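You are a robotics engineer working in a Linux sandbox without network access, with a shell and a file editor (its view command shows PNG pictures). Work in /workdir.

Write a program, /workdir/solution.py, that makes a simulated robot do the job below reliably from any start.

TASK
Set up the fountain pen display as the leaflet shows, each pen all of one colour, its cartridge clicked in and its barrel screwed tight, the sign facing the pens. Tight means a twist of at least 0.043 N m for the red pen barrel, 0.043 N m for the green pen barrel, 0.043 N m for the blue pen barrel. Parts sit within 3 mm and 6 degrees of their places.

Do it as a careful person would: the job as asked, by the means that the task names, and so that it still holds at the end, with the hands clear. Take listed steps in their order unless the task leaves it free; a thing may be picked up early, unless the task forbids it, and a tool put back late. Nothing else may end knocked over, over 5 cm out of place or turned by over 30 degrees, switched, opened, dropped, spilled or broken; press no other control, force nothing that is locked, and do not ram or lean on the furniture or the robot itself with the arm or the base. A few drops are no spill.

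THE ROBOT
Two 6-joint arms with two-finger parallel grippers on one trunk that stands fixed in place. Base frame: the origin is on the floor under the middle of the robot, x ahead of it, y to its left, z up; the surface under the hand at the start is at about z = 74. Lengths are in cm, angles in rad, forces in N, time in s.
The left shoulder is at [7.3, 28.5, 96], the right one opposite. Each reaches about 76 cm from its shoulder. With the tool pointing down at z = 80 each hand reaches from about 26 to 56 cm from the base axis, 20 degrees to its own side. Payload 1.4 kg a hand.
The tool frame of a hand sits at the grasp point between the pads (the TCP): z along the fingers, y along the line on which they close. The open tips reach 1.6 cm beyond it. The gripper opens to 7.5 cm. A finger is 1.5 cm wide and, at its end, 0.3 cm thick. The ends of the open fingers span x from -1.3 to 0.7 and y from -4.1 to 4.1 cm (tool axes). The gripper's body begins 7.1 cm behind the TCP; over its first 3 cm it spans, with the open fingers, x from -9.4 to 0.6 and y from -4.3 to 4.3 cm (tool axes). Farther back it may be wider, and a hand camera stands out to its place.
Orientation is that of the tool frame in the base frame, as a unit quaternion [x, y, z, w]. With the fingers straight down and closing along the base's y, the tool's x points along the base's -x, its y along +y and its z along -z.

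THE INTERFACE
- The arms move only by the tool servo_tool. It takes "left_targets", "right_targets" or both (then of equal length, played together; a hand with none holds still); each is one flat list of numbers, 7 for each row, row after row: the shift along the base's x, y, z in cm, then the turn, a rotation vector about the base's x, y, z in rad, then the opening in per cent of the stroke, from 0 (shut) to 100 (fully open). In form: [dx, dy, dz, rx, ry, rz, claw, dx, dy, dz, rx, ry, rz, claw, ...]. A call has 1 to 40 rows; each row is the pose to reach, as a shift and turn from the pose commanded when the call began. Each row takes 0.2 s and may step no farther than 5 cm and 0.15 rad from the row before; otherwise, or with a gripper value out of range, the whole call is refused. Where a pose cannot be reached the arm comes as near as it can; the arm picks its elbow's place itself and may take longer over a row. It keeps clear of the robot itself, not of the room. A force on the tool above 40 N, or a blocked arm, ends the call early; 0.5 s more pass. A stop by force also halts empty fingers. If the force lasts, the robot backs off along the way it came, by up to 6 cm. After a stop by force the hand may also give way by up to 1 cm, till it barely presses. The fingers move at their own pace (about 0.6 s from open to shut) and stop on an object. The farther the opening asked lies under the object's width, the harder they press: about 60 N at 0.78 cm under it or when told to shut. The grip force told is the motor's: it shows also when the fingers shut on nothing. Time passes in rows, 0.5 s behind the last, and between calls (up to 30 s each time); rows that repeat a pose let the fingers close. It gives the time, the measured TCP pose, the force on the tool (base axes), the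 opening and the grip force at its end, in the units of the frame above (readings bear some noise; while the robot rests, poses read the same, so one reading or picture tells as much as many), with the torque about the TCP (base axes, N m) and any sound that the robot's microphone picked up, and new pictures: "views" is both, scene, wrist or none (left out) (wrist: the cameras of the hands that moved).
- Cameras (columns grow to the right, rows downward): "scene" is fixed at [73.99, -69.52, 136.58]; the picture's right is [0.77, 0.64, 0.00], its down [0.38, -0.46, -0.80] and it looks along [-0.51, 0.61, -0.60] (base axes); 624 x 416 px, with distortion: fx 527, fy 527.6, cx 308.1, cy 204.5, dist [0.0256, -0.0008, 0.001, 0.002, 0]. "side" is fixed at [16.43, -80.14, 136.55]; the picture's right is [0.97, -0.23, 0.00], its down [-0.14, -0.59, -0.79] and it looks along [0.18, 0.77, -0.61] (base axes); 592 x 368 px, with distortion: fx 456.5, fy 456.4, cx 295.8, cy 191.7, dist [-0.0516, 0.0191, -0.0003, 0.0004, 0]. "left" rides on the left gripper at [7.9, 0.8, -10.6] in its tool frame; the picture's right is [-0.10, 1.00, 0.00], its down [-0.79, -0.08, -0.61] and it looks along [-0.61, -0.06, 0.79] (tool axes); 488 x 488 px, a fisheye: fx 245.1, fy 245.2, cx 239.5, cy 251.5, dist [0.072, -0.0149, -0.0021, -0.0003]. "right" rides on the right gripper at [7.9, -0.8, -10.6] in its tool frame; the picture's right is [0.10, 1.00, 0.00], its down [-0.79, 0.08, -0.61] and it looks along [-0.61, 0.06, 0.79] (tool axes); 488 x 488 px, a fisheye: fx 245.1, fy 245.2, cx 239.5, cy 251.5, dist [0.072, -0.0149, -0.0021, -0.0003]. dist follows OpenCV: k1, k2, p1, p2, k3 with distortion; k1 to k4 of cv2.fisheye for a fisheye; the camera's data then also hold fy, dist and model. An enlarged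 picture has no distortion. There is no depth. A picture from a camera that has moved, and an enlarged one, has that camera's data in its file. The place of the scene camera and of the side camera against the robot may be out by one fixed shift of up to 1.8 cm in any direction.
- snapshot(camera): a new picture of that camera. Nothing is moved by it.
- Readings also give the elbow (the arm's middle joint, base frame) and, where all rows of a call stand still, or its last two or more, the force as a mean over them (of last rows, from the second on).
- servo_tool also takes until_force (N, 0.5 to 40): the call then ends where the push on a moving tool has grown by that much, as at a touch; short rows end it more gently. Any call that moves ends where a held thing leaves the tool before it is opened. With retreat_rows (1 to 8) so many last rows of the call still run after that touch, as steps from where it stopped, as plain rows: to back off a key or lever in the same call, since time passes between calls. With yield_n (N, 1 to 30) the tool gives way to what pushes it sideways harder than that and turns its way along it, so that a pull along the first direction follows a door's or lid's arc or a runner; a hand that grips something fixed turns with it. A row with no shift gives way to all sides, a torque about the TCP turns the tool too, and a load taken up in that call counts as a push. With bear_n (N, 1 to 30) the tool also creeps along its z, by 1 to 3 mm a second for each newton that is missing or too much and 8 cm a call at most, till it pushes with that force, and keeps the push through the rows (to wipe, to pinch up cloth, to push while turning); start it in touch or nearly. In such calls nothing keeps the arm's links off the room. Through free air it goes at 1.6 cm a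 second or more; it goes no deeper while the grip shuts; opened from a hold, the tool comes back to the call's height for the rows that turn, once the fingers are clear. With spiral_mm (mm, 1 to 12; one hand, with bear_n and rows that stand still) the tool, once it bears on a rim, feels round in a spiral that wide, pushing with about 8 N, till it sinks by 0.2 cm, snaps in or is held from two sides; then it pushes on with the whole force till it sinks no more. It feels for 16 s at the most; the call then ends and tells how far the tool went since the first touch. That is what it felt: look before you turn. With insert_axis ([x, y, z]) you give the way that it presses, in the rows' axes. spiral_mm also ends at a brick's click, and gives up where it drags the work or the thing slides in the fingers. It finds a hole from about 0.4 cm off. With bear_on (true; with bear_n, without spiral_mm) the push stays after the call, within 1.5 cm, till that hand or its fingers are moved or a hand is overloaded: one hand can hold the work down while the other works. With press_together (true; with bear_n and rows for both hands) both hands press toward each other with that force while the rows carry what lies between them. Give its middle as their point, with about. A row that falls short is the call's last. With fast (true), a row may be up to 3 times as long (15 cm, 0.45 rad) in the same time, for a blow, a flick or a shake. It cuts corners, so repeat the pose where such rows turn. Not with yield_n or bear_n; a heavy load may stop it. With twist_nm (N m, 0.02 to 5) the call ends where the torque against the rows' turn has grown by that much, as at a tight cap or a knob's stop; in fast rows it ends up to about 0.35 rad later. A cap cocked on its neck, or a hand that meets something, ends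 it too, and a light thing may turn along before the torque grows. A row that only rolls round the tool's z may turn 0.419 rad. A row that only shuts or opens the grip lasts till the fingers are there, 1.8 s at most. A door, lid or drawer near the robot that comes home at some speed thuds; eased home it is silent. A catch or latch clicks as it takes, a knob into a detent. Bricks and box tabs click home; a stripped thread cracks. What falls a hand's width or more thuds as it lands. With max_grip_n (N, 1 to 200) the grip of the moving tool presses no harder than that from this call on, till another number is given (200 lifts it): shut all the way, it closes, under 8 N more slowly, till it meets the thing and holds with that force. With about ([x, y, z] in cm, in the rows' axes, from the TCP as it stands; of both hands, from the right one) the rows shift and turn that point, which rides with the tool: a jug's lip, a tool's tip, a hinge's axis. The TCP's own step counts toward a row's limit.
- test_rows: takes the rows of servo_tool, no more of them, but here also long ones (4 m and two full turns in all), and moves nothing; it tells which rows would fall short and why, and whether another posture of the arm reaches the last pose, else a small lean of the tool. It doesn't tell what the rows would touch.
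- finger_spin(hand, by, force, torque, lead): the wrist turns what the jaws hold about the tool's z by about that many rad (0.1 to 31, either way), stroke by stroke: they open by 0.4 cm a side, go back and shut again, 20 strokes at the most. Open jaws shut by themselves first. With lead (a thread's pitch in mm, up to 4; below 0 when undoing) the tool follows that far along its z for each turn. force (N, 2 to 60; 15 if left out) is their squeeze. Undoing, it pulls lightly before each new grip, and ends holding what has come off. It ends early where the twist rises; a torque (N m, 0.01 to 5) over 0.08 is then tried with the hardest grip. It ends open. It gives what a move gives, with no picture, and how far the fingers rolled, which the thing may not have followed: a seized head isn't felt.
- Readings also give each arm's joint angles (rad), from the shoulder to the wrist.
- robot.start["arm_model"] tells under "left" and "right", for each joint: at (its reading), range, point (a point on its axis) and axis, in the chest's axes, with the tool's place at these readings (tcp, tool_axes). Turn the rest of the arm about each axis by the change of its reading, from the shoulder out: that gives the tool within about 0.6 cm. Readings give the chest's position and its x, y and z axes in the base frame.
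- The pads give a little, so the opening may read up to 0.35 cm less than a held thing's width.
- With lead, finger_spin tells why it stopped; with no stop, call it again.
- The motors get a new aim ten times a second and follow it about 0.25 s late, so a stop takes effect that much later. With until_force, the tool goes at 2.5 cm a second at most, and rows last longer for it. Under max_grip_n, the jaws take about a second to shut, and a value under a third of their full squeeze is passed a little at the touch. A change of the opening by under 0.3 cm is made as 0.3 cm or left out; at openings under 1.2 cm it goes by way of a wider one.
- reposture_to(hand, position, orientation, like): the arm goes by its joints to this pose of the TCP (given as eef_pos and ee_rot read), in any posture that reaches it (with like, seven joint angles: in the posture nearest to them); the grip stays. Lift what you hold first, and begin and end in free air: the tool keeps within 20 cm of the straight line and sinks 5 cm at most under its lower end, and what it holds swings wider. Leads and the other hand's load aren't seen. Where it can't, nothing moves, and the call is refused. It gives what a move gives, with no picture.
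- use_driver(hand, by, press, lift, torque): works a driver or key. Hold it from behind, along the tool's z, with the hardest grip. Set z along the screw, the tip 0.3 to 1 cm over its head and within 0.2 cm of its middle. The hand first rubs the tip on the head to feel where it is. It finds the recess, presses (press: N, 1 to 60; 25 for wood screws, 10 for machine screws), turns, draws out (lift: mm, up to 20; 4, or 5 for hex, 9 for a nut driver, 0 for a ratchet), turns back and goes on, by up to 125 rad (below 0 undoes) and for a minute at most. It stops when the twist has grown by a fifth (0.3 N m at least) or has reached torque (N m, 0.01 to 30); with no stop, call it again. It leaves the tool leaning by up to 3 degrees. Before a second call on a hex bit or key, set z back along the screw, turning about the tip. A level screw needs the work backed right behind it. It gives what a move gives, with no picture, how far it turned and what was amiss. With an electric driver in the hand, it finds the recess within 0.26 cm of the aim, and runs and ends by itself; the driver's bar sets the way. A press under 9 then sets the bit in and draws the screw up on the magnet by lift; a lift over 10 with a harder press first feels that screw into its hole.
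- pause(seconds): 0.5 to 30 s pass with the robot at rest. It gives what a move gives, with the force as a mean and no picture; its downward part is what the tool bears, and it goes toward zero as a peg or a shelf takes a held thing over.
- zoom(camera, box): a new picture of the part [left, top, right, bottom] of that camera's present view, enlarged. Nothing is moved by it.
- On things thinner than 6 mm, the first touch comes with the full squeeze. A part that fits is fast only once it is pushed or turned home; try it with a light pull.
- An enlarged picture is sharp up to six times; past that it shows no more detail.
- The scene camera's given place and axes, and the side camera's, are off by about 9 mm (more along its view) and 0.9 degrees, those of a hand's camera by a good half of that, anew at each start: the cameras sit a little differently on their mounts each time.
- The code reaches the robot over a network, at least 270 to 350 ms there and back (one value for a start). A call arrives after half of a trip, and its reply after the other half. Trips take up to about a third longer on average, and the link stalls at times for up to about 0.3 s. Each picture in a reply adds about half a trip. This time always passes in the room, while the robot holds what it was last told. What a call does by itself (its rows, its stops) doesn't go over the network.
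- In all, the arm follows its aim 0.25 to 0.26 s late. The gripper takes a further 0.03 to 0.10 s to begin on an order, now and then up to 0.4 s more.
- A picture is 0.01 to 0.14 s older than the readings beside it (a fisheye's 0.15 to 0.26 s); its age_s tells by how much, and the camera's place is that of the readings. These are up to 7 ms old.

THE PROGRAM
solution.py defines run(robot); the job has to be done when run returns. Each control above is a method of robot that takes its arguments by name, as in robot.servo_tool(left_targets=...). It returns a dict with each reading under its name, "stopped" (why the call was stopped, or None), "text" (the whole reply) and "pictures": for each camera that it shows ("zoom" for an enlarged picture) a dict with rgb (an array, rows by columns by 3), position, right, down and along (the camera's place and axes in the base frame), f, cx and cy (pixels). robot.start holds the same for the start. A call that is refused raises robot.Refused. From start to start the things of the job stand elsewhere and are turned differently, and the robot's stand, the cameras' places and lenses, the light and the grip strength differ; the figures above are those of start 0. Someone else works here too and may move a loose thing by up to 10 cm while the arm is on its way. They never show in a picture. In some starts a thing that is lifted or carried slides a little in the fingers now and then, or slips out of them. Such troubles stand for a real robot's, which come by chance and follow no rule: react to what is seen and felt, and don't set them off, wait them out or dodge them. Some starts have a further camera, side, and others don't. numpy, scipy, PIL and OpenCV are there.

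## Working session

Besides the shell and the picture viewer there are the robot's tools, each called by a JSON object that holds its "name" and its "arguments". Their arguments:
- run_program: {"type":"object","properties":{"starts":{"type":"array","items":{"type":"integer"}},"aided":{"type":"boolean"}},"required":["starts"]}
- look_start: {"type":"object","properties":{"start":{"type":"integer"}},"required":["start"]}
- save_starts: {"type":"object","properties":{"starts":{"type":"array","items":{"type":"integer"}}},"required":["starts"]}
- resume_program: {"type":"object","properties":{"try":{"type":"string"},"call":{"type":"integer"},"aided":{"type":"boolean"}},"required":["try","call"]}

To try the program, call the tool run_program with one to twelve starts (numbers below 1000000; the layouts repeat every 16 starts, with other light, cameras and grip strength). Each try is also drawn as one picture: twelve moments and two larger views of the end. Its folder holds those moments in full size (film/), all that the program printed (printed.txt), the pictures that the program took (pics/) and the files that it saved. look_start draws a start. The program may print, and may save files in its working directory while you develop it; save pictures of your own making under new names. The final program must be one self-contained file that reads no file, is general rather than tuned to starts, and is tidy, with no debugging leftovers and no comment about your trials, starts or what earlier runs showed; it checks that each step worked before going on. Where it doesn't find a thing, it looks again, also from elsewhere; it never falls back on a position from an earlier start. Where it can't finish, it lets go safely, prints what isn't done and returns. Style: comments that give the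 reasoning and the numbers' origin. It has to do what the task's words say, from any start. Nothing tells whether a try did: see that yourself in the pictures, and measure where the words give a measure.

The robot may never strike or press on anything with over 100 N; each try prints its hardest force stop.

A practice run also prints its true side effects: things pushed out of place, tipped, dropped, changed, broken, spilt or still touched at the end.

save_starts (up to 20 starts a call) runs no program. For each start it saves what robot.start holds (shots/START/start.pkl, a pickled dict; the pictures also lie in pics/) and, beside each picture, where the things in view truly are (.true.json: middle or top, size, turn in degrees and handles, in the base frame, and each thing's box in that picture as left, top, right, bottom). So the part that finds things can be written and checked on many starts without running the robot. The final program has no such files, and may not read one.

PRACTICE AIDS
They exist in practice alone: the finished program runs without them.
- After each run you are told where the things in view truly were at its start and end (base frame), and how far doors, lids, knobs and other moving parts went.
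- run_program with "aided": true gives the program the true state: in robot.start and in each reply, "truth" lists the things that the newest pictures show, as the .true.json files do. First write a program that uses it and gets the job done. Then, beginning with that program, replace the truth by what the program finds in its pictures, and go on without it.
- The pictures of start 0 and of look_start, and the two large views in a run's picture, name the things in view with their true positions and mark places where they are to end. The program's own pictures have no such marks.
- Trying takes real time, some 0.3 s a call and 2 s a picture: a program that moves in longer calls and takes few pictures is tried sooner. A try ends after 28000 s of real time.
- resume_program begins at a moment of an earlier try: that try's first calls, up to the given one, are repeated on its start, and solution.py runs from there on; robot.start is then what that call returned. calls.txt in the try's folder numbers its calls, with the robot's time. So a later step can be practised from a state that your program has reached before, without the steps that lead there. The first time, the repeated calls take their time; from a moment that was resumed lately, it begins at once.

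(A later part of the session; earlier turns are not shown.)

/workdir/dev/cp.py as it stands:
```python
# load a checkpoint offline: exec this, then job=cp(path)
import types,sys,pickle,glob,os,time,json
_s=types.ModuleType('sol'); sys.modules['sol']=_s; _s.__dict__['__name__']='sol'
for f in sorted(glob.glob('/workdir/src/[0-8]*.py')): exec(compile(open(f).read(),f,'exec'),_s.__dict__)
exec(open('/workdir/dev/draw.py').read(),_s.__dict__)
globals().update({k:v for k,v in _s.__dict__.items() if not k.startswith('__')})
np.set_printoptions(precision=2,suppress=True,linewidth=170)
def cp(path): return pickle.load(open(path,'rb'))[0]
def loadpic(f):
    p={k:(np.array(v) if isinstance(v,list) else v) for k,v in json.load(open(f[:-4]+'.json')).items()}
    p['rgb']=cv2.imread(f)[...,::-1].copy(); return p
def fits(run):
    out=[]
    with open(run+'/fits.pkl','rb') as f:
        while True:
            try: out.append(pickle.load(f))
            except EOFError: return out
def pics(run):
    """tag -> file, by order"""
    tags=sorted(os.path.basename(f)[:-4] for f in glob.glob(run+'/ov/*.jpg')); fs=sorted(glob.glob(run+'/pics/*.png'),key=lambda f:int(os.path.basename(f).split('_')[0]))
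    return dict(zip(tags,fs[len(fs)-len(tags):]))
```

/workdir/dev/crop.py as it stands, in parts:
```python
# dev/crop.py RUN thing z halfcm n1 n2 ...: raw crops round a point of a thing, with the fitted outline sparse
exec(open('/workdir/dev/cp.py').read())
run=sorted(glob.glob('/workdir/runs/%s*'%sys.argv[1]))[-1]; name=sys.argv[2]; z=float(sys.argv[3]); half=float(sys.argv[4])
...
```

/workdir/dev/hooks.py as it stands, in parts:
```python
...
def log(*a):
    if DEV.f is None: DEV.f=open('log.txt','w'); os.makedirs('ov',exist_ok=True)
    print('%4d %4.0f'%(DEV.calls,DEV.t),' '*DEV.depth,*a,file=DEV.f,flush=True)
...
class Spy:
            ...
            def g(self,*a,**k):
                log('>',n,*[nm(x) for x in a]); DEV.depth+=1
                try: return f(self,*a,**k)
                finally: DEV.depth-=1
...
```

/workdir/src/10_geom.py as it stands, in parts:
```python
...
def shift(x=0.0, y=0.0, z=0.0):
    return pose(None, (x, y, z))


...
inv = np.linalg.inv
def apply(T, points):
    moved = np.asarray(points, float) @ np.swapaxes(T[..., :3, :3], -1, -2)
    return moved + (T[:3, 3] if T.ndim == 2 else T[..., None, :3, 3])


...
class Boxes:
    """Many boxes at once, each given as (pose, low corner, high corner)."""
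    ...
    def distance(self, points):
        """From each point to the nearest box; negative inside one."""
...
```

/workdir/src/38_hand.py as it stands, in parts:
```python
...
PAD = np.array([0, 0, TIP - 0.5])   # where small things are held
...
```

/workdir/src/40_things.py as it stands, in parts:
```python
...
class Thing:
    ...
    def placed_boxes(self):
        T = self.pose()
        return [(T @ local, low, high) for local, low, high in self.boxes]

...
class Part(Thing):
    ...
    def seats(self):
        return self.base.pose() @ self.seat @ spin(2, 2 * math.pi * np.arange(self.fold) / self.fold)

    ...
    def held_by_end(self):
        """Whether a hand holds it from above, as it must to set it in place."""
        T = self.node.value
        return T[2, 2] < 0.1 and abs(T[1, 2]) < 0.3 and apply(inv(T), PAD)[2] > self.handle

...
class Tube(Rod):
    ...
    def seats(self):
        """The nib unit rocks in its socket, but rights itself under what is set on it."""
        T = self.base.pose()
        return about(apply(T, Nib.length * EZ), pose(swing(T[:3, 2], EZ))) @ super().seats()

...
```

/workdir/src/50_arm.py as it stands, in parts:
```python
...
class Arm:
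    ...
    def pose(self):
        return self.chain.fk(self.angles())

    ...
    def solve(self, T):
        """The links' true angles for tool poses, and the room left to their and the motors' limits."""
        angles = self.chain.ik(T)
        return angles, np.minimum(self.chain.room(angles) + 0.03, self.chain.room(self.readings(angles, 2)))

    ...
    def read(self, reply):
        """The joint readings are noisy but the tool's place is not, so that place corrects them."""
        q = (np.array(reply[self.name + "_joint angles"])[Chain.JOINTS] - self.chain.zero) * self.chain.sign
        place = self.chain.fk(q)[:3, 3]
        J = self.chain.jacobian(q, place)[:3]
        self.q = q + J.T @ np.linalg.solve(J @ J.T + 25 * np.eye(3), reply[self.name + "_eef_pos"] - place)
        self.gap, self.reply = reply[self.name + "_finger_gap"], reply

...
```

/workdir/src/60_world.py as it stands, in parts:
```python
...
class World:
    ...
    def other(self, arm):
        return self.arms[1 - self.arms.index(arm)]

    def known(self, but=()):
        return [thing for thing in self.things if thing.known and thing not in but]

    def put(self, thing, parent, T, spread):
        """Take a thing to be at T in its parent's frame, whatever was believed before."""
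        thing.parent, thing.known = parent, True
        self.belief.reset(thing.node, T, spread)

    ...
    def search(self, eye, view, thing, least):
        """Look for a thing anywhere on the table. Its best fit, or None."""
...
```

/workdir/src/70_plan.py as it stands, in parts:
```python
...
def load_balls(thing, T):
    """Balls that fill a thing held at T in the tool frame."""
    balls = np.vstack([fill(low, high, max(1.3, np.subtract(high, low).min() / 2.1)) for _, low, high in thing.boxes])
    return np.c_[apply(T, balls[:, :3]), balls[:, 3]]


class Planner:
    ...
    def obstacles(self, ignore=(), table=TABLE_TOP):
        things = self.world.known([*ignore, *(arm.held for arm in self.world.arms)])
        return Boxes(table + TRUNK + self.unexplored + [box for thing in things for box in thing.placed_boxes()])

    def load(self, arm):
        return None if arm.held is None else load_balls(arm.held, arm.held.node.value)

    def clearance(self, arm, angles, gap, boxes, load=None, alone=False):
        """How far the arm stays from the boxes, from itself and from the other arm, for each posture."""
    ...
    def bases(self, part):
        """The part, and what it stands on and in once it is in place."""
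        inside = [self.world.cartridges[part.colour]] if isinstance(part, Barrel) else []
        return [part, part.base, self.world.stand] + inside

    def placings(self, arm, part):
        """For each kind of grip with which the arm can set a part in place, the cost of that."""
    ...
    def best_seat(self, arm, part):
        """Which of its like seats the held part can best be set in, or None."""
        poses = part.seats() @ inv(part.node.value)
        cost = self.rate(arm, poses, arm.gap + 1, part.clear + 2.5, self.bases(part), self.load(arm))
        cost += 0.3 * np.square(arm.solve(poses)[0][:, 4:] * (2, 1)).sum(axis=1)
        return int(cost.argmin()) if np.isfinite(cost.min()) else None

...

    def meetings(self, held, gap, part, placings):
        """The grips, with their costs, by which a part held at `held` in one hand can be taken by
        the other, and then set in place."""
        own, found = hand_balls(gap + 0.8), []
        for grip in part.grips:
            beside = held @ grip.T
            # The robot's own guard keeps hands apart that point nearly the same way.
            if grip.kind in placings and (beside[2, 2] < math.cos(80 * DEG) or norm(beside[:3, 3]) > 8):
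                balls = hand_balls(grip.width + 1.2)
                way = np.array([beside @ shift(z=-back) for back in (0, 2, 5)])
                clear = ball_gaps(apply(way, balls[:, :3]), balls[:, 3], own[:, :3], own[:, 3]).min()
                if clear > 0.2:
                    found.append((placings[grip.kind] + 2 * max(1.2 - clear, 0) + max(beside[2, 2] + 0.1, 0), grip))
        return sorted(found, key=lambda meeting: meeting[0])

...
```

```bash
cd /workdir && cat > /tmp/t3.py <<'E'
exec(open('/workdir/dev/cp.py').read())
def gd(g): return '(x%.1f h%d t%.0f)'%(apply(g.T,PAD)[0], g.T[1,1]>0, math.degrees(math.atan2(-g.T[2,0],-g.T[2,2])))
for run in ('029_start41','029_start47','029_start38'):
    job=cp(f'/workdir/runs/{run}/cp_9.pkl'); w=job.world; p=job.planner; sign=w.sign
    print(run,[t.name for t in job.done][-2:],sign.parent and sign.parent.name, [a.held and a.held.name for a in w.arms])
    F=[f for f in fits(f'/workdir/runs/{run}') if f[1]=='sign' and f[5] in('left','right')]
    for tag,name,T,ag,cam,par in [F[0],F[-1]]:
        if not tag.endswith(par): continue
        arm=w.arms[par=='right']; held=arm.mount.value@T
        w.put(sign,arm,held,1e-6*np.eye(6)); arm.held=sign; arm.gap=0.32
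        G=inv(held); print(tag,'pad',apply(G,PAD),'tool z',G[:3,2],'y',G[:3,1],sign.held_by_end(),p.best_seat(arm,sign))
        T=sign.seats()@inv(held); print('  room',[arm.solve(shift(z=h)@T)[1] for h in(0,2,3.7)],arm.solve(T)[0])
        q=arm.solve(T)[0]
        print('  clear',p.clearance(arm,q,1.32,p.obstacles(p.bases(sign),[]),p.load(arm),True),p.clearance(arm,q,1.32,p.obstacles(p.bases(sign),[]),None,True))
        print('  meetings',len(p.meetings(held,0.32,sign,p.placings(w.other(arm),sign))))
        arm.held=None
E
python /tmp/t3.py
```

```text
029_start41 ['green barrel', 'red barrel'] nib holder [None, None]
0726_left pad [0.12 0.03 5.96] tool z [ 0.35  0.   -0.94] y [-0.  1. -0.] True 0
  room [array([0.36]), array([0.34]), array([0.31])] [[-0.73  0.8   1.28  0.73 -0.09 -0.25]]
  clear [0.] [0.81]
  meetings 0
0765_left pad [ 0.11 -0.    5.98] tool z [ 0.35  0.   -0.94] y [0. 1. 0.] True 0
  room [array([0.36]), array([0.34]), array([0.31])] [[-0.74  0.8   1.28  0.73 -0.09 -0.25]]
  clear [0.] [0.82]
  meetings 0
029_start47 ['green barrel', 'blue barrel'] nib holder [None, None]
0761_left pad [5.16 0.01 6.15] tool z [-0.33  0.   -0.94] y [ 0. -1. -0.] True None
  room [array([0.1]), array([0.05]), array([-0.02])] [[-0.91  1.07  0.76  1.08 -0.23 -0.76]]
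  clear [0.77] [0.77]
  meetings 0
0799_left pad [5.16 0.01 6.14] tool z [-0.33 -0.   -0.95] y [-0. -1.  0.] True None
  room [array([0.09]), array([0.04]), array([-0.04])] [[-0.91  1.08  0.74  1.09 -0.23 -0.76]]
  clear [0.78] [0.78]
  meetings 0
029_start38 ['green barrel', 'red barrel'] nib holder [None, None]
0799_left pad [-5.9  -0.    5.68] tool z [ 0.93 -0.   -0.38] y [0. 1. 0.] True None
  room [array([-0.91]), array([-0.93]), array([-0.95])] [[-0.86  1.57  0.24  2.47 -0.47 -2.93]]
  clear [1.94] [1.94]
  meetings 1
0868_right pad [5.44 0.03 5.81] tool z [-0.01  0.   -1.  ] y [ 0.01 -1.   -0.  ] True None
  room [array([0.1]), array([0.05]), array([-0.02])] [[0.47 1.13 0.66 1.36 0.01 1.84]]
  clear [0.58] [0.58]
  meetings 0
```

```bash
cd /workdir && cat > /tmp/t4.py <<'E'
exec(open('/workdir/dev/cp.py').read())
job=cp('/workdir/runs/029_start41/cp_9.pkl'); w=job.world; p=job.planner; sign=w.sign
L=load_balls(sign,sign.seats()[0])
for t in w.known([sign]): print(t.name,(Boxes(t.placed_boxes()).distance(L[:,:3])-L[:,3]).min().round(2),t.pose()[:3,3])
E
python /tmp/t4.py; dev/L 029_start34 'persist blue cartridge' | grep -v "sees nib holder\|sees barrel holder\|sees stand" | head -64
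```

```text
stand -1.34 [44.45 -7.58 78.01]
nib holder 16.97 [50.38 24.8  77.79]
barrel holder 18.85 [ 47.58 -34.54  76.  ]
leaflet 19.81 [ 73.36 -38.57  74.  ]
bottle 0.0 [33.95 -0.95 74.  ]
red nib unit 3.78 [35.31 -5.12 74.93]
green nib unit 3.82 [40.52 -7.76 74.93]
blue nib unit 3.79 [ 45.64 -10.54  74.89]
red cartridge 4.41 [35.34 -5.21 79.83]
green cartridge 4.38 [40.49 -7.84 79.83]
blue cartridge 4.34 [ 45.7  -10.47  79.79]
red barrel 3.78 [35.35 -5.21 79.83]
green barrel 3.8 [40.5  -7.84 79.83]
blue barrel 3.71 [ 45.71 -10.47  79.79]
/workdir/runs/029_start34
 518 999 > persist blue cartridge
 518 999 > install blue cartridge
 518 999 > fetch blue cartridge
 518 999 > pick left blue cartridge grip(tilt 30 w 0.70 span 0.70 c 0.2) 2.20
 518 999 > reach_for left blue cartridge grip(tilt 30 w 0.70 span 0.70 c 0.2) 2.20
 519 1006 left 18 rows at [43.3 -13.9 85.4] miss mm [1.7 -2.1 9.6] q [1 -9 -15 10 5 1]
 520 1006 left sees blue cartridge 0.97/63 su 0.7 d [-0 -0 -0] r [-0 -0.1 -0]
 520 1006 > close_in left [0 0 1.6] 0.25
 521 1009 left 9 rows at [43.3 -13.8 81.2] miss mm [1.4 -0.3 2.5] q [1 -1 -8 5 -4 -4]
 522 1009 left sees blue cartridge 0.94/63 su 1.5 d [-0.1 -0 0.2] r [0.1 -0.1 -0]
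 523 1012 left 7 rows at [43.3 -13.7 81] miss mm [0.7 0.1 0.7] q [1 1 -4 3 1 3]
 524 1012 left sees blue cartridge 0.90/63 su 1.5 d [-0.1 0 0.1] r [0 -0.1 -0]
 525 1015 left 5 rows at [43.2 -13.6 78.9] miss mm [-0.1 1 0.6] q [2 -5 7 -1 3 3]
 525 1015 > shut_on left blue cartridge grip(tilt 30 w 0.70 span 0.70 c 0.2)
 526 1017 left grip (0, 25) -> gap 0.59 force 23.0
 527 1020 left 10 rows at [43 -13.3 82.2] miss mm [-2.3 3.8 -11.3] q [2 8 24 -14 1 -2]
 528 1020 left sees blue cartridge 0.92/50 su 1.5 d [0.1 -0 1] r [0.1 -0.3 -0]
 528 1020 > set_in left blue cartridge
 529 1026 !! servo_tool stopped in row 18 (left hand): the held thing left the tool; the commanded pose is now the measured one stopped in row 18 (left hand): the held th
 529 1026 TROUBLE the left arm did not get there: stopped in row 18 (left hand): the held thing left the tool; the commanded pose is now the measured one
 529 1026 > recover blue cartridge 1
 529 1026 > free_hands blue cartridge
 529 1026 > back_off left
 531 1028 left grip (1.2,) -> gap 1.19 force 0.1
 533 1032 left 11 rows at [60.1 13.7 92.6] miss mm [-0.6 1.4 -2.4] q [2 -4 15 -8 -1 -3]
 533 1032 > follow_stand
 534 1032 > sees blue cartridge
 534 1032 > go_and_see left [60.73 13.37 86.05]
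 535 1034 left 4 rows at [61.6 12.1 97.5] miss mm [0.6 0.1 -1.7] q [-2 9 -13 10 -9 -3]
 536 1034 left MISSES blue cartridge 0.05/88
 536 1034 > find [blue cartridge]
 537 1041 left 23 rows at [23.3 50.3 99.1] miss mm [3.3 2.7 1.3] q [0 3 -11 -7 6 5]
 539 1041 > go_and_see left [58 6 74]
 539 1041 > go_and_see left [58 24 74]
 540 1047 left 20 rows at [57.4 27 92.9] miss mm [-3.1 -0.4 2.7] q [0 -7 2 13 -1 0]
 541 1047 > go_and_see right [58 -12 74]
 542 1052 left 19 rows at [23.1 50 98.9] miss mm [1.2 0.4 -1.2] q [1 -1 5 -9 4 -3]
 543 1057 right 19 rows at [51.4 -14.9 91.2] miss mm [2.1 -4.6 1.5] q [-9 -3 0 -1 2 -9]
 544 1057 > go_and_see left [36 6 74]
 545 1062 right 19 rows at [23.2 -50 98.8] miss mm [1.5 0.3 -1.7] q [8 7 -1 -2 7 5]
 546 1067 left 19 rows at [37.9 8.4 92.6] miss mm [2 -1.1 0.2] q [-4 5 -10 0 -7 0]
 547 1067 > go_and_see left [36 24 74]
 548 1070 left 8 rows at [36.7 26.9 92.4] miss mm [-0.5 -0 -2.5] q [0 3 7 -7 -1 -3]
 549 1070 > go_and_see left [58 42 74]
 550 1075 left 15 rows at [56.7 44.6 93] miss mm [0.2 -0.6 3.3] q [1 5 -21 14 5 5]
 551 1075 > go_and_see right [36 -12 74]
 552 1080 left 19 rows at [22.9 49.9 98.8] miss mm [-0.9 -0.5 -2.4] q [5 -3 13 -9 6 4]
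 553 1085 right 17 rows at [38 -14.1 92.3] miss mm [0.1 -3.2 0.5] q [-5 -6 3 1 9 -5]
 554 1085 > go_and_see left [36 42 74]
 555 1090 right 16 rows at [23.3 -49.8 98.9] miss mm [2.7 2.3 -1.2] q [8 3 1 -1 -8 6]
 556 1093 left 13 rows at [35.5 44.9 92.6] miss mm [-1.9 -0.9 -0.7] q [-2 -7 10 -3 -8 -5]
 557 1093 > go_and_see right [58 -30 74]
 558 1098 left 13 rows at [23 49.9 98.9] miss mm [0.3 -1.4 -0.8] q [-1 -2 5 -2 5 -3]
 559 1105 right 19 rows at [56.1 -28.5 92.6] miss mm [0.5 -3.3 3.6] q [-9 6 -28 23 -6 -8]
 560 1105 > go_and_see right [36 -30 74]
 561 1109 right 12 rows at [35 -27.8 92.1] miss mm [2.3 -1.4 -1.5] q [-6 1 5 -14 1 -10]
 562 1109 > go_and_see right [58 -45 74]
 563 1112 right 8 rows at [51.6 -31.8 90.7] miss mm [-3.6 2.5 -1.4] q [8 1 5 9 5 11]
 564 1112 > go_and_see right [36 -45 74]
 565 1115 right 8 rows at [35.7 -42.3 92.1] miss mm [0.6 0.6 -1.6] q [0 -3 8 -11 -5 -6]
 566 1115 > install blue cartridge
 566 1115 TROUBLE cannot find the blue cartridge
 566 1115 > free_hands
```

View /workdir/runs/029_start34/film.png

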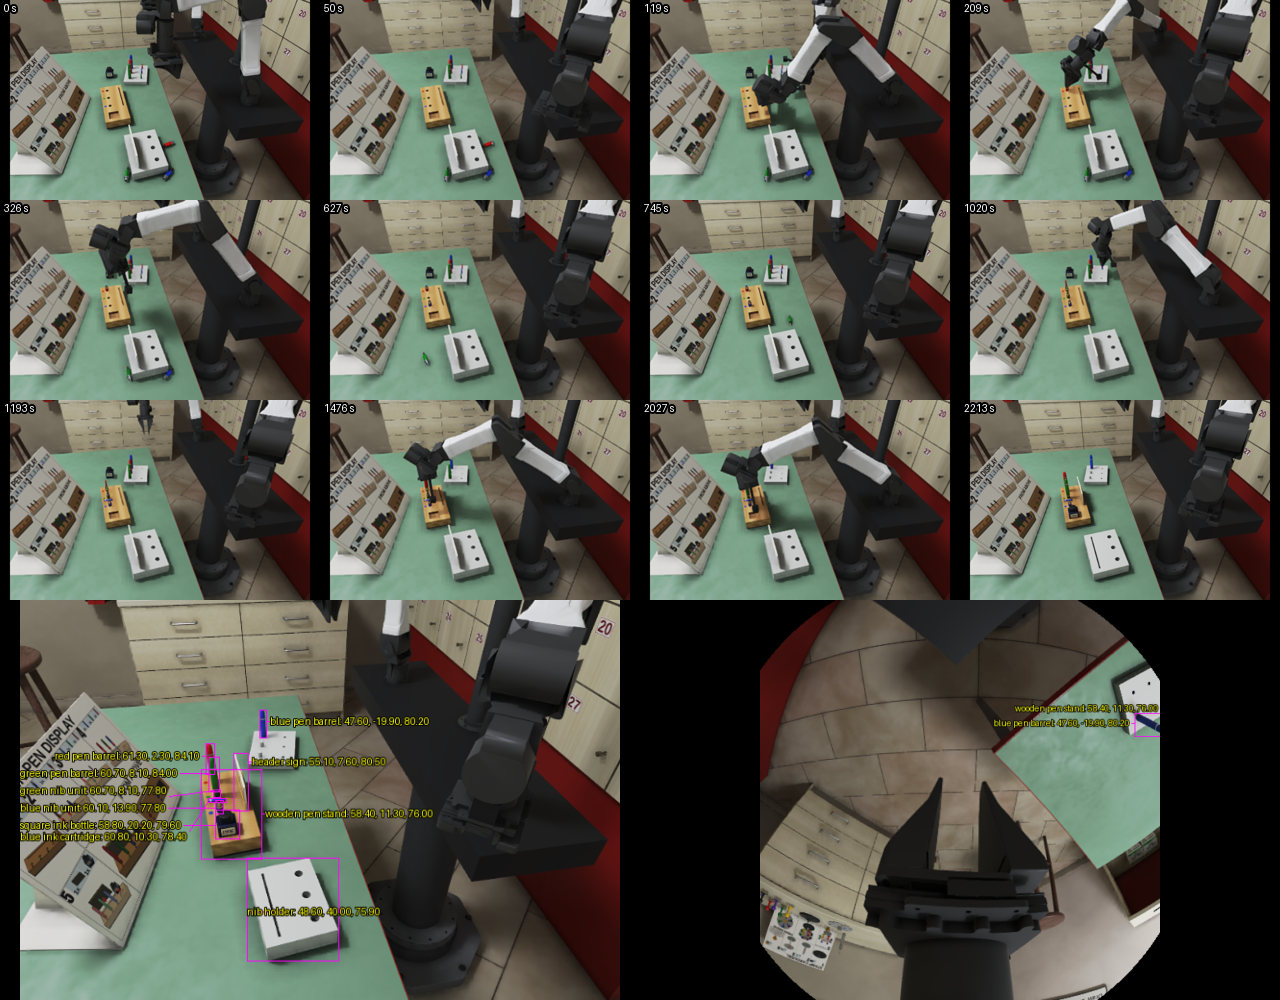

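```bash
cd /workdir && for s in 33 34 35 38 39 41 44 47; do echo $s $(grep -m1 '= bottle' runs/029_start$s/log.txt | sed 's/  */ /g') $(grep -m1 'sees bottle' runs/029_start$s/log.txt| sed 's/  */ /g' | cut -c1-50); done; grep -n "bottle" runs/029_start41/log.txt | head -5| cut -c1-150;  dev/L 029_start39 'persist red cartridge' | grep -v "sees nib holder\|sees barrel holder\|sees stand" | sed -n 16,125p
```

```text
33 49 88 = bottle [ 65.91 -36.5 74. ] yaw -2.9 lean 0.0 None 49 88 side sees bottle 0.72/126 su 1.4 d [0. 0.4
34 47 81 = bottle [ 60.22 -16.37 74. ] yaw -5.7 lean 0.0 None 47 81 side sees bottle 0.75/125 su 2.1 d [0. 0.6
35 85 165 = bottle [ 31.46 -22.19 74. ] yaw 51.5 lean 0.0 None 85 165 right sees bottle 0.79/98 su 1.9 d [-0.1 -
38 49 88 = bottle [ 41.31 -18.83 74. ] yaw 15.2 lean 0.0 None 49 88 side sees bottle 0.98/155 su 1.0 d [0. 8.4
39 44 75 = bottle [ 42.5 -19.92 74. ] yaw 64.4 lean 0.0 None 41 75 scene sees bottle 0.60/125 su 1.5 d [-0. 0.
41 81 140 = bottle [34. -0.85 74. ] yaw 65.0 lean 0.0 None 81 140 left sees bottle 0.64/61 su 0.6 d [ 0. -0.
44 42 80 = bottle [ 59.76 -13.48 74. ] yaw 14.9 lean 0.0 None 39 80 scene sees bottle 0.70/154 su 0.9 d [-0. 0.
47 66 121 = bottle [ 30.12 -37.17 74. ] yaw 55.9 lean 0.0 None 66 121 right sees bottle 0.81/118 su 1.3 d [-0. -
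74:  38   74   > find [bottle,red nib unit,green nib unit,blue nib unit]
76:  41   82      search scene bottle none
77:  42   82      search scene bottle none
80:  46   82      search side bottle none
81:  47   82      search side bottle none
 274 491 right sees red cartridge 0.92/52 su 1.4 d [0.3 -1.6 0.2] r [0.1 -0.4 -0]
 274 491 > set_in right red cartridge
 275 498 right 24 rows at [64 4.8 87.4] miss mm [1.1 -1 5.8] q [0 -11 5 -3 10 7]
 276 498 right sees red cartridge 0.77/55 su 0.7 d [-0.1 -0.1 -0.2] r [-0.4 0.5 0]
 277 498 right sees red nib unit 0.83/105 su 0.9 d [0 -0 0] r [-0.1 -0.1 0.4]
 277 498 right sees red cartridge 0.98/47 su 1.0 d [-0 -0 -0] r [0 0.1 -0]
 278 498 scene sees red nib unit 0.98/43 su 0.6 d [0 0 -0] r [-0 0 -0.2]
 279 498 side sees red nib unit 0.90/105 su 0.5 d [0 0 0] r [0 -0 -0.1]
 279 498 side sees red cartridge 1.00/33 su 1.3 d [1.5 0.2 0.3] r [1.5 -1.2 -0]
 279 498 > land right red cartridge
 279 498 > close_in right [0 0 1.5] 0.12
 280 503 right 7 rows at [64.1 5.1 85.2] miss mm [0.1 0.2 2.3] q [0 -2 -4 6 0 -4]
 281 503 right sees red nib unit 0.97/63 su 1.1 d [0.1 -0 0] r [-0 -0 0.5]
 281 503 right sees red cartridge 0.82/53 su 1.2 d [0.2 0.7 0] r [0.3 0.1 -0]
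 283 503 side sees red nib unit 0.91/93 su 0.4 d [0 -0 -0] r [0 -0 0]
 283 503 side sees red cartridge 1.00/29 su 1.0 d [-0.1 0 0] r [-0.3 0.3 0]
 284 507 right 6 rows at [64.1 5.2 84.6] miss mm [0.1 1.4 4.4] q [1 -5 -4 4 -4 -2]
 284 507 > settle right red cartridge
 284 507 > sunk right red cartridge
 285 509 right 4 rows at [63.9 5.3 84.1] miss mm [-1.8 0.2 -4.8] q [2 3 9 -7 1 5]
 286 509 right sees red nib unit 0.91/63 su 1.1 d [0 0.1 0] r [0 0 -0.1]
 286 509 right sees red cartridge 0.91/44 su 1.0 d [-0.1 -0.1 0.2] r [0.2 -0.1 -0]
 288 509 side sees red nib unit 0.85/69 su 1.6 d [0 0 0] r [0 -0 -0]
 288 509 side sees red cartridge 0.95/20 su 0.9 d [0 0 0] r [-0.4 0.4 -0]
 288 509 height -0.03 [-0.11 0.23 0.87]
 289 518 right 30 rows at [64.2 5.2 84.3] miss mm [0.4 2.6 -0.5] q [2 7 -7 -6 -3 3]
 289 518 > sunk right red cartridge
 290 520 right 4 rows at [64.1 5.4 84.2] miss mm [-0.6 1.5 -0.4] q [2 1 2 -5 0 0]
 291 520 right sees red nib unit 0.92/63 su 0.5 d [-0.6 0.1 0.4] r [1.5 -0.1 1.4]
 291 520 right sees red cartridge 0.86/43 su 0.9 d [-0 -0 0.1] r [0.1 -0.1 0]
 293 520 side sees red nib unit 0.78/73 su 1.0 d [1.5 0.2 -0] r [0.9 -1.1 0.1]
 293 520 side sees red cartridge 0.83/18 su 0.8 d [0.2 0 0] r [-0.3 0.2 -0]
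 293 520 height -0.04 [-0.02 0.23 0.86]
 294 528 right 30 rows at [64.2 5.2 84.3] miss mm [0.3 3.2 -0.2] q [1 6 -3 -12 -10 2]
 294 528 > sunk right red cartridge
 295 530 right 4 rows at [64.1 5.3 84.2] miss mm [-1 0.8 -0.8] q [1 0 2 0 -3 0]
 296 530 right sees red nib unit 0.91/63 su 1.0 d [0.1 0.1 0] r [-0 0 0.7]
 296 530 right sees red cartridge 0.93/44 su 0.7 d [-0.1 0 0.1] r [0.1 -0.1 0]
 298 530 side sees red nib unit 0.82/73 su 0.8 d [0.1 0 0] r [0.1 -0.1 -0.1]
 298 530 side sees red cartridge 1.00/19 su 0.5 d [0.7 1.6 -0.1] r [-2.1 1.8 -0]
 298 530 height -0.13 [-0.16 0.28 0.77]
 299 539 right 30 rows at [64.2 5 84.3] miss mm [-1.6 3.9 0.2] q [4 4 -9 6 -8 1]
 299 539 > sunk right red cartridge
 300 541 right 4 rows at [64.1 5.2 84.2] miss mm [-1.2 2.2 -0.9] q [4 2 1 -3 0 0]
 301 541 right sees red nib unit 0.88/63 su 1.9 d [-0.1 0.1 0] r [-0.1 -0 0.8]
 301 541 right sees red cartridge 0.98/43 su 0.7 d [-1.9 -0.7 3.2] r [0.8 -1.5 -0]
 303 541 side sees red nib unit 0.84/81 su 1.2 d [0.1 -0 -0] r [0 -0.1 -0.2]
 303 541 side sees red cartridge 0.92/25 su 1.5 d [2.5 0.2 -0] r [-0.2 0.3 -0]
 303 541 height -0.04 [0.03 0.2 0.86]
 304 550 right 30 rows at [64.2 5.1 84.2] miss mm [-0.9 4.1 -0.6] q [4 6 -6 -5 -7 3]
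 304 550 > sunk right red cartridge
 305 551 right 4 rows at [64.1 5.3 84.2] miss mm [-1.3 1.6 -0.6] q [2 1 0 1 -2 0]
 306 551 right sees red nib unit 0.93/63 su 0.4 d [-0.4 0.4 0.2] r [0.9 0.9 -0.9]
 306 551 right sees red cartridge 0.95/42 su 0.6 d [-0.2 -0 0.1] r [-0.1 -0.2 -0]
 308 551 side sees red nib unit 0.80/74 su 0.6 d [0.8 0.1 0.2] r [0.9 -1 -0.5]
 308 551 side sees red cartridge 0.90/20 su 0.7 d [0.1 0 0] r [-0.2 0.2 0]
 308 551 height -0.06 [-0.04 0.15 0.84]
 309 560 right 30 rows at [64.1 5.2 84.3] miss mm [-1.1 3.3 -0.2] q [5 3 -3 -3 -1 3]
 309 560 > sunk right red cartridge
 310 562 right 4 rows at [64.1 5.3 84.2] miss mm [-0.4 1.5 -0.6] q [2 1 4 -9 0 0]
 311 562 right sees red nib unit 0.90/63 su 1.9 d [0.1 0.1 0.1] r [-0.3 -0.2 1.6]
 311 562 right sees red cartridge 0.88/43 su 0.4 d [-0 0 0.1] r [-0 -0.1 -0]
 313 562 side sees red nib unit 0.80/76 su 1.3 d [0.1 -0 -0] r [0.1 -0.2 -0.1]
 313 562 side sees red cartridge 0.89/19 su 0.9 d [0.3 0.1 0] r [-0.1 0.2 0]
 313 562 height -0.06 [0.02 0.15 0.84]
 314 571 right 30 rows at [64.3 5.2 84.2] miss mm [-0.2 4.1 -0.6] q [4 8 -8 -8 -6 4]
 314 571 > sunk right red cartridge
 315 572 right 4 rows at [64.2 5.3 84.2] miss mm [-0.7 0.9 -0.2] q [1 0 2 -3 -2 0]
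 316 572 right sees red nib unit 0.92/63 su 1.9 d [0.1 0.1 0] r [-0.2 -0.1 1.1]
 316 572 right sees red cartridge 0.93/43 su 0.5 d [-0.1 -0.1 0.1] r [0 -0.2 -0]
 318 572 side sees red nib unit 0.82/78 su 1.5 d [0.1 0 -0] r [0.1 -0.2 -0.1]
 318 572 side sees red cartridge 0.95/20 su 0.9 d [-0.1 0 0] r [0 0 0]
 318 572 height -0.07 [0.1 0.2 0.83]
 319 581 right 30 rows at [64.2 5.1 84.3] miss mm [-0.6 3 -0.1] q [3 4 -4 -4 -7 0]
 319 581 TROUBLE the red cartridge does not go into its place
 319 581 > recover red cartridge 1
 319 581 > free_hands red cartridge
 319 581 > back_off right
 322 586 right 11 rows at [64.1 5 88.3] miss mm [-1.4 -1 -9.8] q [-1 10 11 -7 -1 -2]
 322 586 > follow_stand
 323 586 > install red cartridge
 323 586 > fetch red cartridge
 323 586 > set_in right red cartridge
 324 589 right 7 rows at [63.8 5.7 87.7] miss mm [-0.8 0 8.7] q [0 -19 7 6 -4 -3]
 325 589 right sees red cartridge 0.93/45 su 0.7 d [0.6 0.1 0.7] r [-0.9 1.3 5.1]
 326 589 right sees red nib unit 0.90/105 su 1.0 d [1.2 -0.4 -0.3] r [-3.4 0.2 -0.2]
 326 589 right sees red cartridge 1.00/41 su 1.8 d [-0.1 0 -0.1] r [0.2 -0.2 -0]
 327 589 scene sees red nib unit 0.98/104 su 1.4 d [1.2 -0.7 0.3] r [0.1 2.1 -2.8]
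 327 589 scene sees red cartridge 1.00/29 su 1.4 d [-0.4 0.3 -0.3] r [1.2 -1.2 -0.5]
 328 589 side sees red nib unit 0.89/101 su 0.6 d [-0.3 -0 -0.1] r [-0.3 0.3 -0.8]
 328 589 side sees red cartridge 1.00/23 su 0.3 d [0.9 -0.5 0] r [-0.2 0.1 0]
 328 589 > land right red cartridge
 328 589 > close_in right [0 0 1.5] 0.12
 329 594 right 8 rows at [64 5.6 85.3] miss mm [1.5 0.1 5.2] q [-2 -3 -11 9 -4 1]
 330 594 right sees red nib unit 1.00/51 su 0.7 d [0 -0.1 0] r [-0 0 0.1]
 330 594 right sees red cartridge 0.81/51 su 1.2 d [0.3 -0.2 0.1] r [0.5 -1.7 -0]
 331 594 scene sees red nib unit 0.99/105 su 0.8 d [0.1 0 0] r [0.1 0.1 -0.7]
 331 594 scene sees red cartridge 1.00/32 su 1.6 d [0 -0 0] r [-0.8 1.2 0]
 333 599 right 7 rows at [63.9 5.5 84.9] miss mm [0.6 -0.4 1.2] q [0 0 -2 -1 5 -2]
 334 599 right sees red nib unit 0.97/49 su 0.7 d [0 -0 0] r [-0 0 0.1]
 334 599 right sees red cartridge 0.82/52 su 1.2 d [0.1 -0.1 0.1] r [0.4 0 0]
 335 599 scene sees red nib unit 0.99/92 su 0.7 d [-0 0 -0] r [0 0 -0.5]
 335 599 scene sees red cartridge 1.00/32 su 1.6 d [-0 -0.1 0] r [0 0.2 -0]
 337 603 right 6 rows at [63.9 5.6 84.1] miss mm [0.9 0.1 0] q [-1 1 -2 -3 -3 1]
 337 603 > settle right red cartridge
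 337 603 > sunk right red cartridge
 338 605 right 4 rows at [63.7 5.5 83.3] miss mm [-2.1 -0.6 -7.9] q [1 10 3 3 -2 3]
 339 605 right sees red nib unit 0.96/20 su 0.6 d [0 -0 -0] r [0 -0 0]
 339 605 right sees red cartridge 0.90/31 su 0.8 d [0.2 -0.1 0] r [0 0 0]
 340 605 scene sees red nib unit 0.97/82 su 1.7 d [-0.1 -0 -0] r [-0 0 -0.3]
```

```bash
cd /workdir && dev/L 029_start39 'persist red cartridge' | grep -v "sees nib holder\|sees barrel holder\|sees stand" | sed -n 126,200p
```

```text
 341 605 height -0.81 [-0.09 -0.01 0.09]
 341 605 > press_in right red cartridge
 341 605 > push_home right red cartridge
 342 608 right 2 rows at [63.7 5.6 83.3] miss mm [-0.5 0.3 -2.3] q [0 1 5 -4 -1 6]
 343 609 right 2 rows at [63.7 5.6 83.1] miss mm [-0.1 0.5 -1.8] q [1 5 -3 -1 1 4]
 344 611 right 2 rows at [63.6 5.7 82.9] miss mm [-0.2 0.3 -1.9] q [1 1 8 -11 2 2]
 345 612 right 2 rows at [63.6 5.6 82.8] miss mm [-0.7 -0.4 -1.8] q [1 3 0 2 5 1]
 346 614 right 2 rows at [63.5 5.6 82.6] miss mm [-0.8 0.4 -1.1] q [2 3 -2 3 2 0]
 347 615 right 2 rows at [63.4 5.6 82.3] miss mm [-1.5 -0.2 -3.5] q [2 3 5 -2 4 2]
 348 616 !! servo_tool None heard: snap
 348 616 right 2 rows at [63.2 5.7 82.1] miss mm [-1.2 0.2 -1.9] q [2 4 -3 5 4 0]
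 349 619 right 9 rows at [63.8 5.6 83.4] miss mm [5.5 -0 12.7] q [2 -10 -1 -27 33 0]
 349 619 > let_go right
 350 620 !! servo_tool None right hand out of reach, approached as far as the arm can: row 1 (row 1: the arm is stretched; short by 0.0 cm and 0.052 rad)
 350 620 TROUBLE the right arm did not get there: no room
 350 620 > recover red cartridge 2
 350 620 > free_hands red cartridge
 350 620 > back_off right
 353 625 right 11 rows at [62.8 5.6 85.1] miss mm [-10.5 -0 -34.5] q [10 -15 153 -116 1 7]
 353 625 > follow_stand
 354 625 > sees red cartridge
 354 625 > go_and_see left [64.81 5.67 81.63]
 355 633 right 31 rows at [22.2 -49.9 96.8] miss mm [-7.9 0.8 -22.3] q [-20 -17 109 -88 -4 -22]
 356 639 left 25 rows at [61.3 7.7 87.8] miss mm [-1.5 2.2 1] q [4 -7 5 7 4 -1]
 357 639 > recognise left <sol.View object at 0x7f09c1da2fd0> stand
 358 639 left sees red cartridge 0.89/63 su 1.4 d [-0.2 0.6 0.5] r [-0.3 0 -0.1]
 358 639 > install red cartridge
 358 639 > reach_for left red cartridge grip(tilt 45 w 0.70 span 0.70 c 0.7) 2.20
 359 642 left 4 rows at [64.2 6.1 89.2] miss mm [1 1.3 1.6] q [2 -8 13 -14 2 5]
 360 642 left MISSES nib holder 0.11/37
 360 642 left sees red nib unit 0.89/85 su 0.8 d [-7.4 -1.3 2.9] r [0.5 0.1 -1.8]
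 360 642 left sees red cartridge 0.98/65 su 1.6 d [-0 0.6 -0.5] r [0.3 -1.4 0.1]
 360 642 > close_in left [0 0 1.6] 0.25
 361 645 left 8 rows at [64.1 6 86] miss mm [1.9 -1.2 4.1] q [-1 0 -12 4 -2 -2]
 362 645 left sees red cartridge 0.86/65 su 1.6 d [-0.1 -0.3 1] r [0.2 -0.6 -0.1]
 363 648 left 7 rows at [64 5.9 85.5] miss mm [-0.2 -1.4 -0.3] q [-3 4 -7 6 -3 -2]
 364 648 left sees red cartridge 0.89/65 su 1.9 d [0.1 -0.1 0.5] r [0.1 -0.6 -0.2]
 365 650 left 5 rows at [64 6 83.7] miss mm [0.3 -0.9 2.4] q [-2 -2 -4 4 -4 1]
 365 650 > shut_on left red cartridge grip(tilt 45 w 0.70 span 0.70 c 0.7)
 366 653 left grip (0, 25) -> gap 0.60 force 25.3
 366 653 > settle left red cartridge
 366 653 > sunk left red cartridge
 367 655 left 4 rows at [64 6 83.5] miss mm [-0.5 0.1 -0.8] q [1 0 3 -2 3 0]
 368 655 left sees red nib unit 0.96/80 su 1.7 d [0.7 -0.1 -0.1] r [-0.2 0.1 -0.4]
 368 655 left sees red cartridge 0.93/32 su 1.6 d [0 0.5 0.1] r [-0.4 1.1 0]
 369 655 scene sees red nib unit 0.96/82 su 2.0 d [-1.1 0.1 0.2] r [-0.8 -1.2 -0.5]
 370 655 side MISSES stand 0.55/43
 370 655 height -0.91 [0.1 -0.04 -0.01]
 370 655 > press_in left red cartridge
 370 655 > push_home left red cartridge
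 371 658 left 2 rows at [64.1 6 83.5] miss mm [0.3 -0.7 0.1] q [0 1 -1 -2 2 1]
 372 659 left 2 rows at [64 6 83.4] miss mm [-0.6 0.1 -1.1] q [0 0 5 -4 0 0]
 373 661 left 2 rows at [63.9 6 83.3] miss mm [-0.8 0.3 -0.8] q [1 -4 12 -11 5 1]
 374 662 left 2 rows at [63.8 6.1 83.2] miss mm [-1.5 0.7 -1.5] q [1 -1 4 4 4 0]
 375 663 left 2 rows at [63.7 6.1 83.1] miss mm [-1.1 0.4 -1.1] q [0 -2 8 -4 0 2]
 376 665 left 2 rows at [63.5 6.2 82.8] miss mm [-1.7 0.8 -2.4] q [1 -1 10 -4 3 2]
 377 666 left 2 rows at [63.4 6.3 82.7] miss mm [-0.6 0.5 -1.3] q [2 0 5 -3 5 0]
 378 668 !! servo_tool stopped in row 2 (left hand): the arm was blocked; the commanded pose is now the measured one 
 378 668 TROUBLE the left arm did not get there: stopped in row 2 (left hand): the arm was blocked; the commanded pose is now the measured one
 378 668 > recover red cartridge 3
 378 668 > free_hands red cartridge
 378 668 > back_off left
 381 672 left 10 rows at [63.3 6.3 86.7] miss mm [-7 4.2 -19.4] q [2 28 -11 46 1 3]
 381 672 > follow_stand
 382 672 > calibrate left
 382 672 > go_and_see left [55.99 2.33 76.01]
 383 675 left 8 rows at [53.6 7.3 92.3] miss mm [-6 3.5 -11.9] q [-14 -8 40 -6 -52 11]
 384 675 > recognise left <sol.View object at 0x7f09c1dd1c70> stand
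 385 675 > go_and_see left [61.64 23.36 75.9]
 386 682 left 16 rows at [55.9 20.4 94.1] miss mm [-3.1 3.6 -7.9] q [26 -3 15 7 65 -12]
 387 682 > recognise left <sol.View object at 0x7f09c1da2d50> nib holder
 388 682 > go_and_see left [61.64 23.36 75.9]
 389 687 left 11 rows at [49.2 26.3 93.7] miss mm [1.6 8.5 0.3] q [19 6 -24 38 0 9]
 390 687 > recognise left <sol.View object at 0x7f09c1da1ef0> nib holder
 391 687 > go_and_see left [55.99 2.33 76.01]
```

```bash
cd /workdir && sed -n '349,353p' runs/029_start39/calls.txt | cut -c1-260; grep -h "!!" runs/029_*/log.txt | grep -v "heard: snap$" | sed 's/  */ /g' | cut -c1-230 ; python - <<'E'
import re,glob,collections
for f in sorted(glob.glob('/workdir/runs/029_*/log.txt')):
    out=[];n=None; st=[];cur=None
    for l in open(f):
        if '> push_home' in l and 'cartridge' in l: n=0
        elif n is not None and ' 2 rows' in l: n+=1
        elif n is not None and 'heard: snap' in l: out.append(5+2.5*n); n=None
        m=re.search(r'> settle (\w+) \w+ (\w+)',l)
        if m: cur=[m.group(2)[0],0]; st.append(cur)
        if '> sunk' in l: cur[1]+=1
        if 'does not go into' in l and cur: cur[0]=cur[0].upper()
    print(f.split('/')[3],out,' '.join('%s%d'%tuple(c) for c in st))
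E
```

```text
349 618.9 s servo_tool
350 620.5 s servo_tool
351 621.9 s pause
352 622.2 s test_rows
353 625.3 s servo_tool
 512 973 !! servo_tool stopped in row 15 (left hand): the torque grew by the amount asked; the commanded pose is now the measured one 
 516 983 !! servo_tool stopped in row 9 (left hand): the torque grew by the amount asked; the commanded pose is now the measured one 
 633 1289 !! servo_tool stopped in row 11 (left hand): the torque grew by the amount asked; the commanded pose is now the measured one 
 637 1298 !! servo_tool stopped in row 4 (left hand): the torque grew by the amount asked; the commanded pose is now the measured one 
 720 1547 !! servo_tool stopped in row 15 (left hand): the torque grew by the amount asked; the commanded pose is now the measured one 
 724 1557 !! servo_tool stopped in row 5 (left hand): the torque grew by the amount asked; the commanded pose is now the measured one 
 222 454 !! servo_tool stopped in row 6 (left hand): the held thing left the tool; the commanded pose is now the measured one stopped in row 6 (left hand): the held thing left the tool; the commanded pose is now the measured one
 529 1026 !! servo_tool stopped in row 18 (left hand): the held thing left the tool; the commanded pose is now the measured one stopped in row 18 (left hand): the held thing left the tool; the commanded pose is now the measured on
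 690 1391 !! servo_tool None left hand out of reach, approached as far as the arm can: row 1 (row 1: the arm can't take that pose from this posture; short by 0.0 cm and 0.07 rad)
 723 1478 !! servo_tool None left hand out of reach, approached as far as the arm can: row 1 (row 1: the arm can't take that pose from this posture; short by 0.0 cm and 0.07 rad)
 786 1609 !! servo_tool stopped in row 17 (left hand): the torque grew by the amount asked; the commanded pose is now the measured one 
 791 1625 !! servo_tool None left hand out of reach, approached as far as the arm can: row 1 (row 1: the arm can't take that pose from this posture; short by 0.0 cm and 0.052 rad)
 810 1670 !! servo_tool stopped in row 3 (right hand): the torque grew by the amount asked; the commanded pose is now the measured one 
 814 1678 !! servo_tool stopped in row 6 (right hand): the torque grew by the amount asked; the commanded pose is now the measured one 
 966 2042 !! servo_tool stopped in row 24 (left hand): the torque grew by the amount asked; the commanded pose is now the measured one 
 970 2055 !! servo_tool stopped in row 7 (left hand): the torque grew by the amount asked; the commanded pose is now the measured one 
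 510 1007 !! servo_tool stopped in row 16 (left hand): the torque grew by the amount asked; the commanded pose is now the measured one 
 514 1016 !! servo_tool stopped in row 4 (left hand): the torque grew by the amount asked; the commanded pose is now the measured one 
 615 1297 !! servo_tool stopped in row 13 (left hand): the torque grew by the amount asked; the commanded pose is now the measured one 
 619 1307 !! servo_tool stopped in row 6 (left hand): the torque grew by the amount asked; the commanded pose is now the measured one 
 741 1630 !! servo_tool stopped in row 6 (left hand): the torque grew by the amount asked; the commanded pose is now the measured one 
 745 1638 !! servo_tool stopped in row 6 (left hand): the torque grew by the amount asked; the commanded pose is now the measured one 
 487 981 !! servo_tool stopped in row 10 (right hand): the torque grew by the amount asked; the commanded pose is now the measured one 
 491 990 !! servo_tool stopped in row 4 (right hand): the torque grew by the amount asked; the commanded pose is now the measured one 
 583 1249 !! servo_tool stopped in row 6 (right hand): the torque grew by the amount asked; the commanded pose is now the measured one 
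 587 1258 !! servo_tool stopped in row 5 (right hand): the torque grew by the amount asked; the commanded pose is now the measured one 
 780 1709 !! servo_tool stopped in row 7 (right hand): the torque grew by the amount asked; the commanded pose is now the measured one 
 784 1719 !! servo_tool stopped in row 7 (right hand): the torque grew by the amount asked; the commanded pose is now the measured one 
 350 620 !! servo_tool None right hand out of reach, approached as far as the arm can: row 1 (row 1: the arm is stretched; short by 0.0 cm and 0.052 rad)
 378 668 !! servo_tool stopped in row 2 (left hand): the arm was blocked; the commanded pose is now the measured one 
1074 2008 !! servo_tool stopped in row 20 (right hand): the torque grew by the amount asked; the commanded pose is now the measured one 
1078 2020 !! servo_tool stopped in row 11 (right hand): the torque grew by the amount asked; the commanded pose is now the measured one 
 501 926 !! servo_tool stopped in row 13 (right hand): the torque grew by the amount asked; the commanded pose is now the measured one 
 505 935 !! servo_tool stopped in row 5 (right hand): the torque grew by the amount asked; the commanded pose is now the measured one 
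 604 1209 !! servo_tool stopped in row 17 (left hand): the torque grew by the amount asked; the commanded pose is now the measured one 
 608 1219 !! servo_tool stopped in row 5 (left hand): the torque grew by the amount asked; the commanded pose is now the measured one 
 706 1501 !! servo_tool stopped in row 14 (left hand): the torque grew by the amount asked; the commanded pose is now the measured one 
 710 1511 !! servo_tool stopped in row 5 (left hand): the torque grew by the amount asked; the commanded pose is now the measured one 
 515 1020 !! servo_tool stopped in row 14 (left hand): the torque grew by the amount asked; the commanded pose is now the measured one 
 519 1031 !! servo_tool stopped in row 9 (left hand): the torque grew by the amount asked; the commanded pose is now the measured one 
 662 1389 !! servo_tool stopped in row 16 (left hand): the torque grew by the amount asked; the commanded pose is now the measured one 
 666 1400 !! servo_tool stopped in row 9 (left hand): the torque grew by the amount asked; the commanded pose is now the measured one 
 778 1698 !! servo_tool stopped in row 13 (right hand): the torque grew by the amount asked; the commanded pose is now the measured one 
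 782 1707 !! servo_tool stopped in row 4 (right hand): the torque grew by the amount asked; the commanded pose is now the measured one 
 518 946 !! servo_tool stopped in row 21 (right hand): the torque grew by the amount asked; the commanded pose is now the measured one 
 522 956 !! servo_tool stopped in row 3 (right hand): the torque grew by the amount asked; the commanded pose is now the measured one 
 624 1227 !! servo_tool stopped in row 24 (left hand): the torque grew by the amount asked; the commanded pose is now the measured one 
 628 1240 !! servo_tool stopped in row 6 (left hand): the torque grew by the amount asked; the commanded pose is now the measured one 
 739 1527 !! servo_tool stopped in row 26 (left hand): the torque grew by the amount asked; the commanded pose is now the measured one 
 743 1539 !! servo_tool stopped in row 5 (left hand): the torque grew by the amount asked; the commanded pose is now the measured one 
029_start33 [17.5, 20.0, 17.5] n2 n1 n1 c3 c1 c1 b5 b4 b1
029_start34 [15.0, 15.0] n1 n1 n2 c1 c1 b6 B7 b1
029_start35 [20.0, 20.0, 15.0] n1 n2 n1 c1 c1 c1 b5 b5 b6
029_start38 [17.5, 22.5, 17.5] n1 n1 n1 c3 c1 c1 b4 b1 B7 b1
029_start39 [20.0, 15.0] n1 n1 n1 C7 c1 c1 c1 c1 b1 B7 b6
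029_start41 [17.5, 17.5, 20.0] n2 n1 n2 c1 c1 c1 b4 b3 b4
029_start44 [15.0, 15.0, 15.0] n2 n1 n2 c5 c5 c1 b2 B7 b1 b7
029_start47 [17.5, 17.5, 20.0] n1 n1 n1 c1 c2 c1 b4 b3 b5
```

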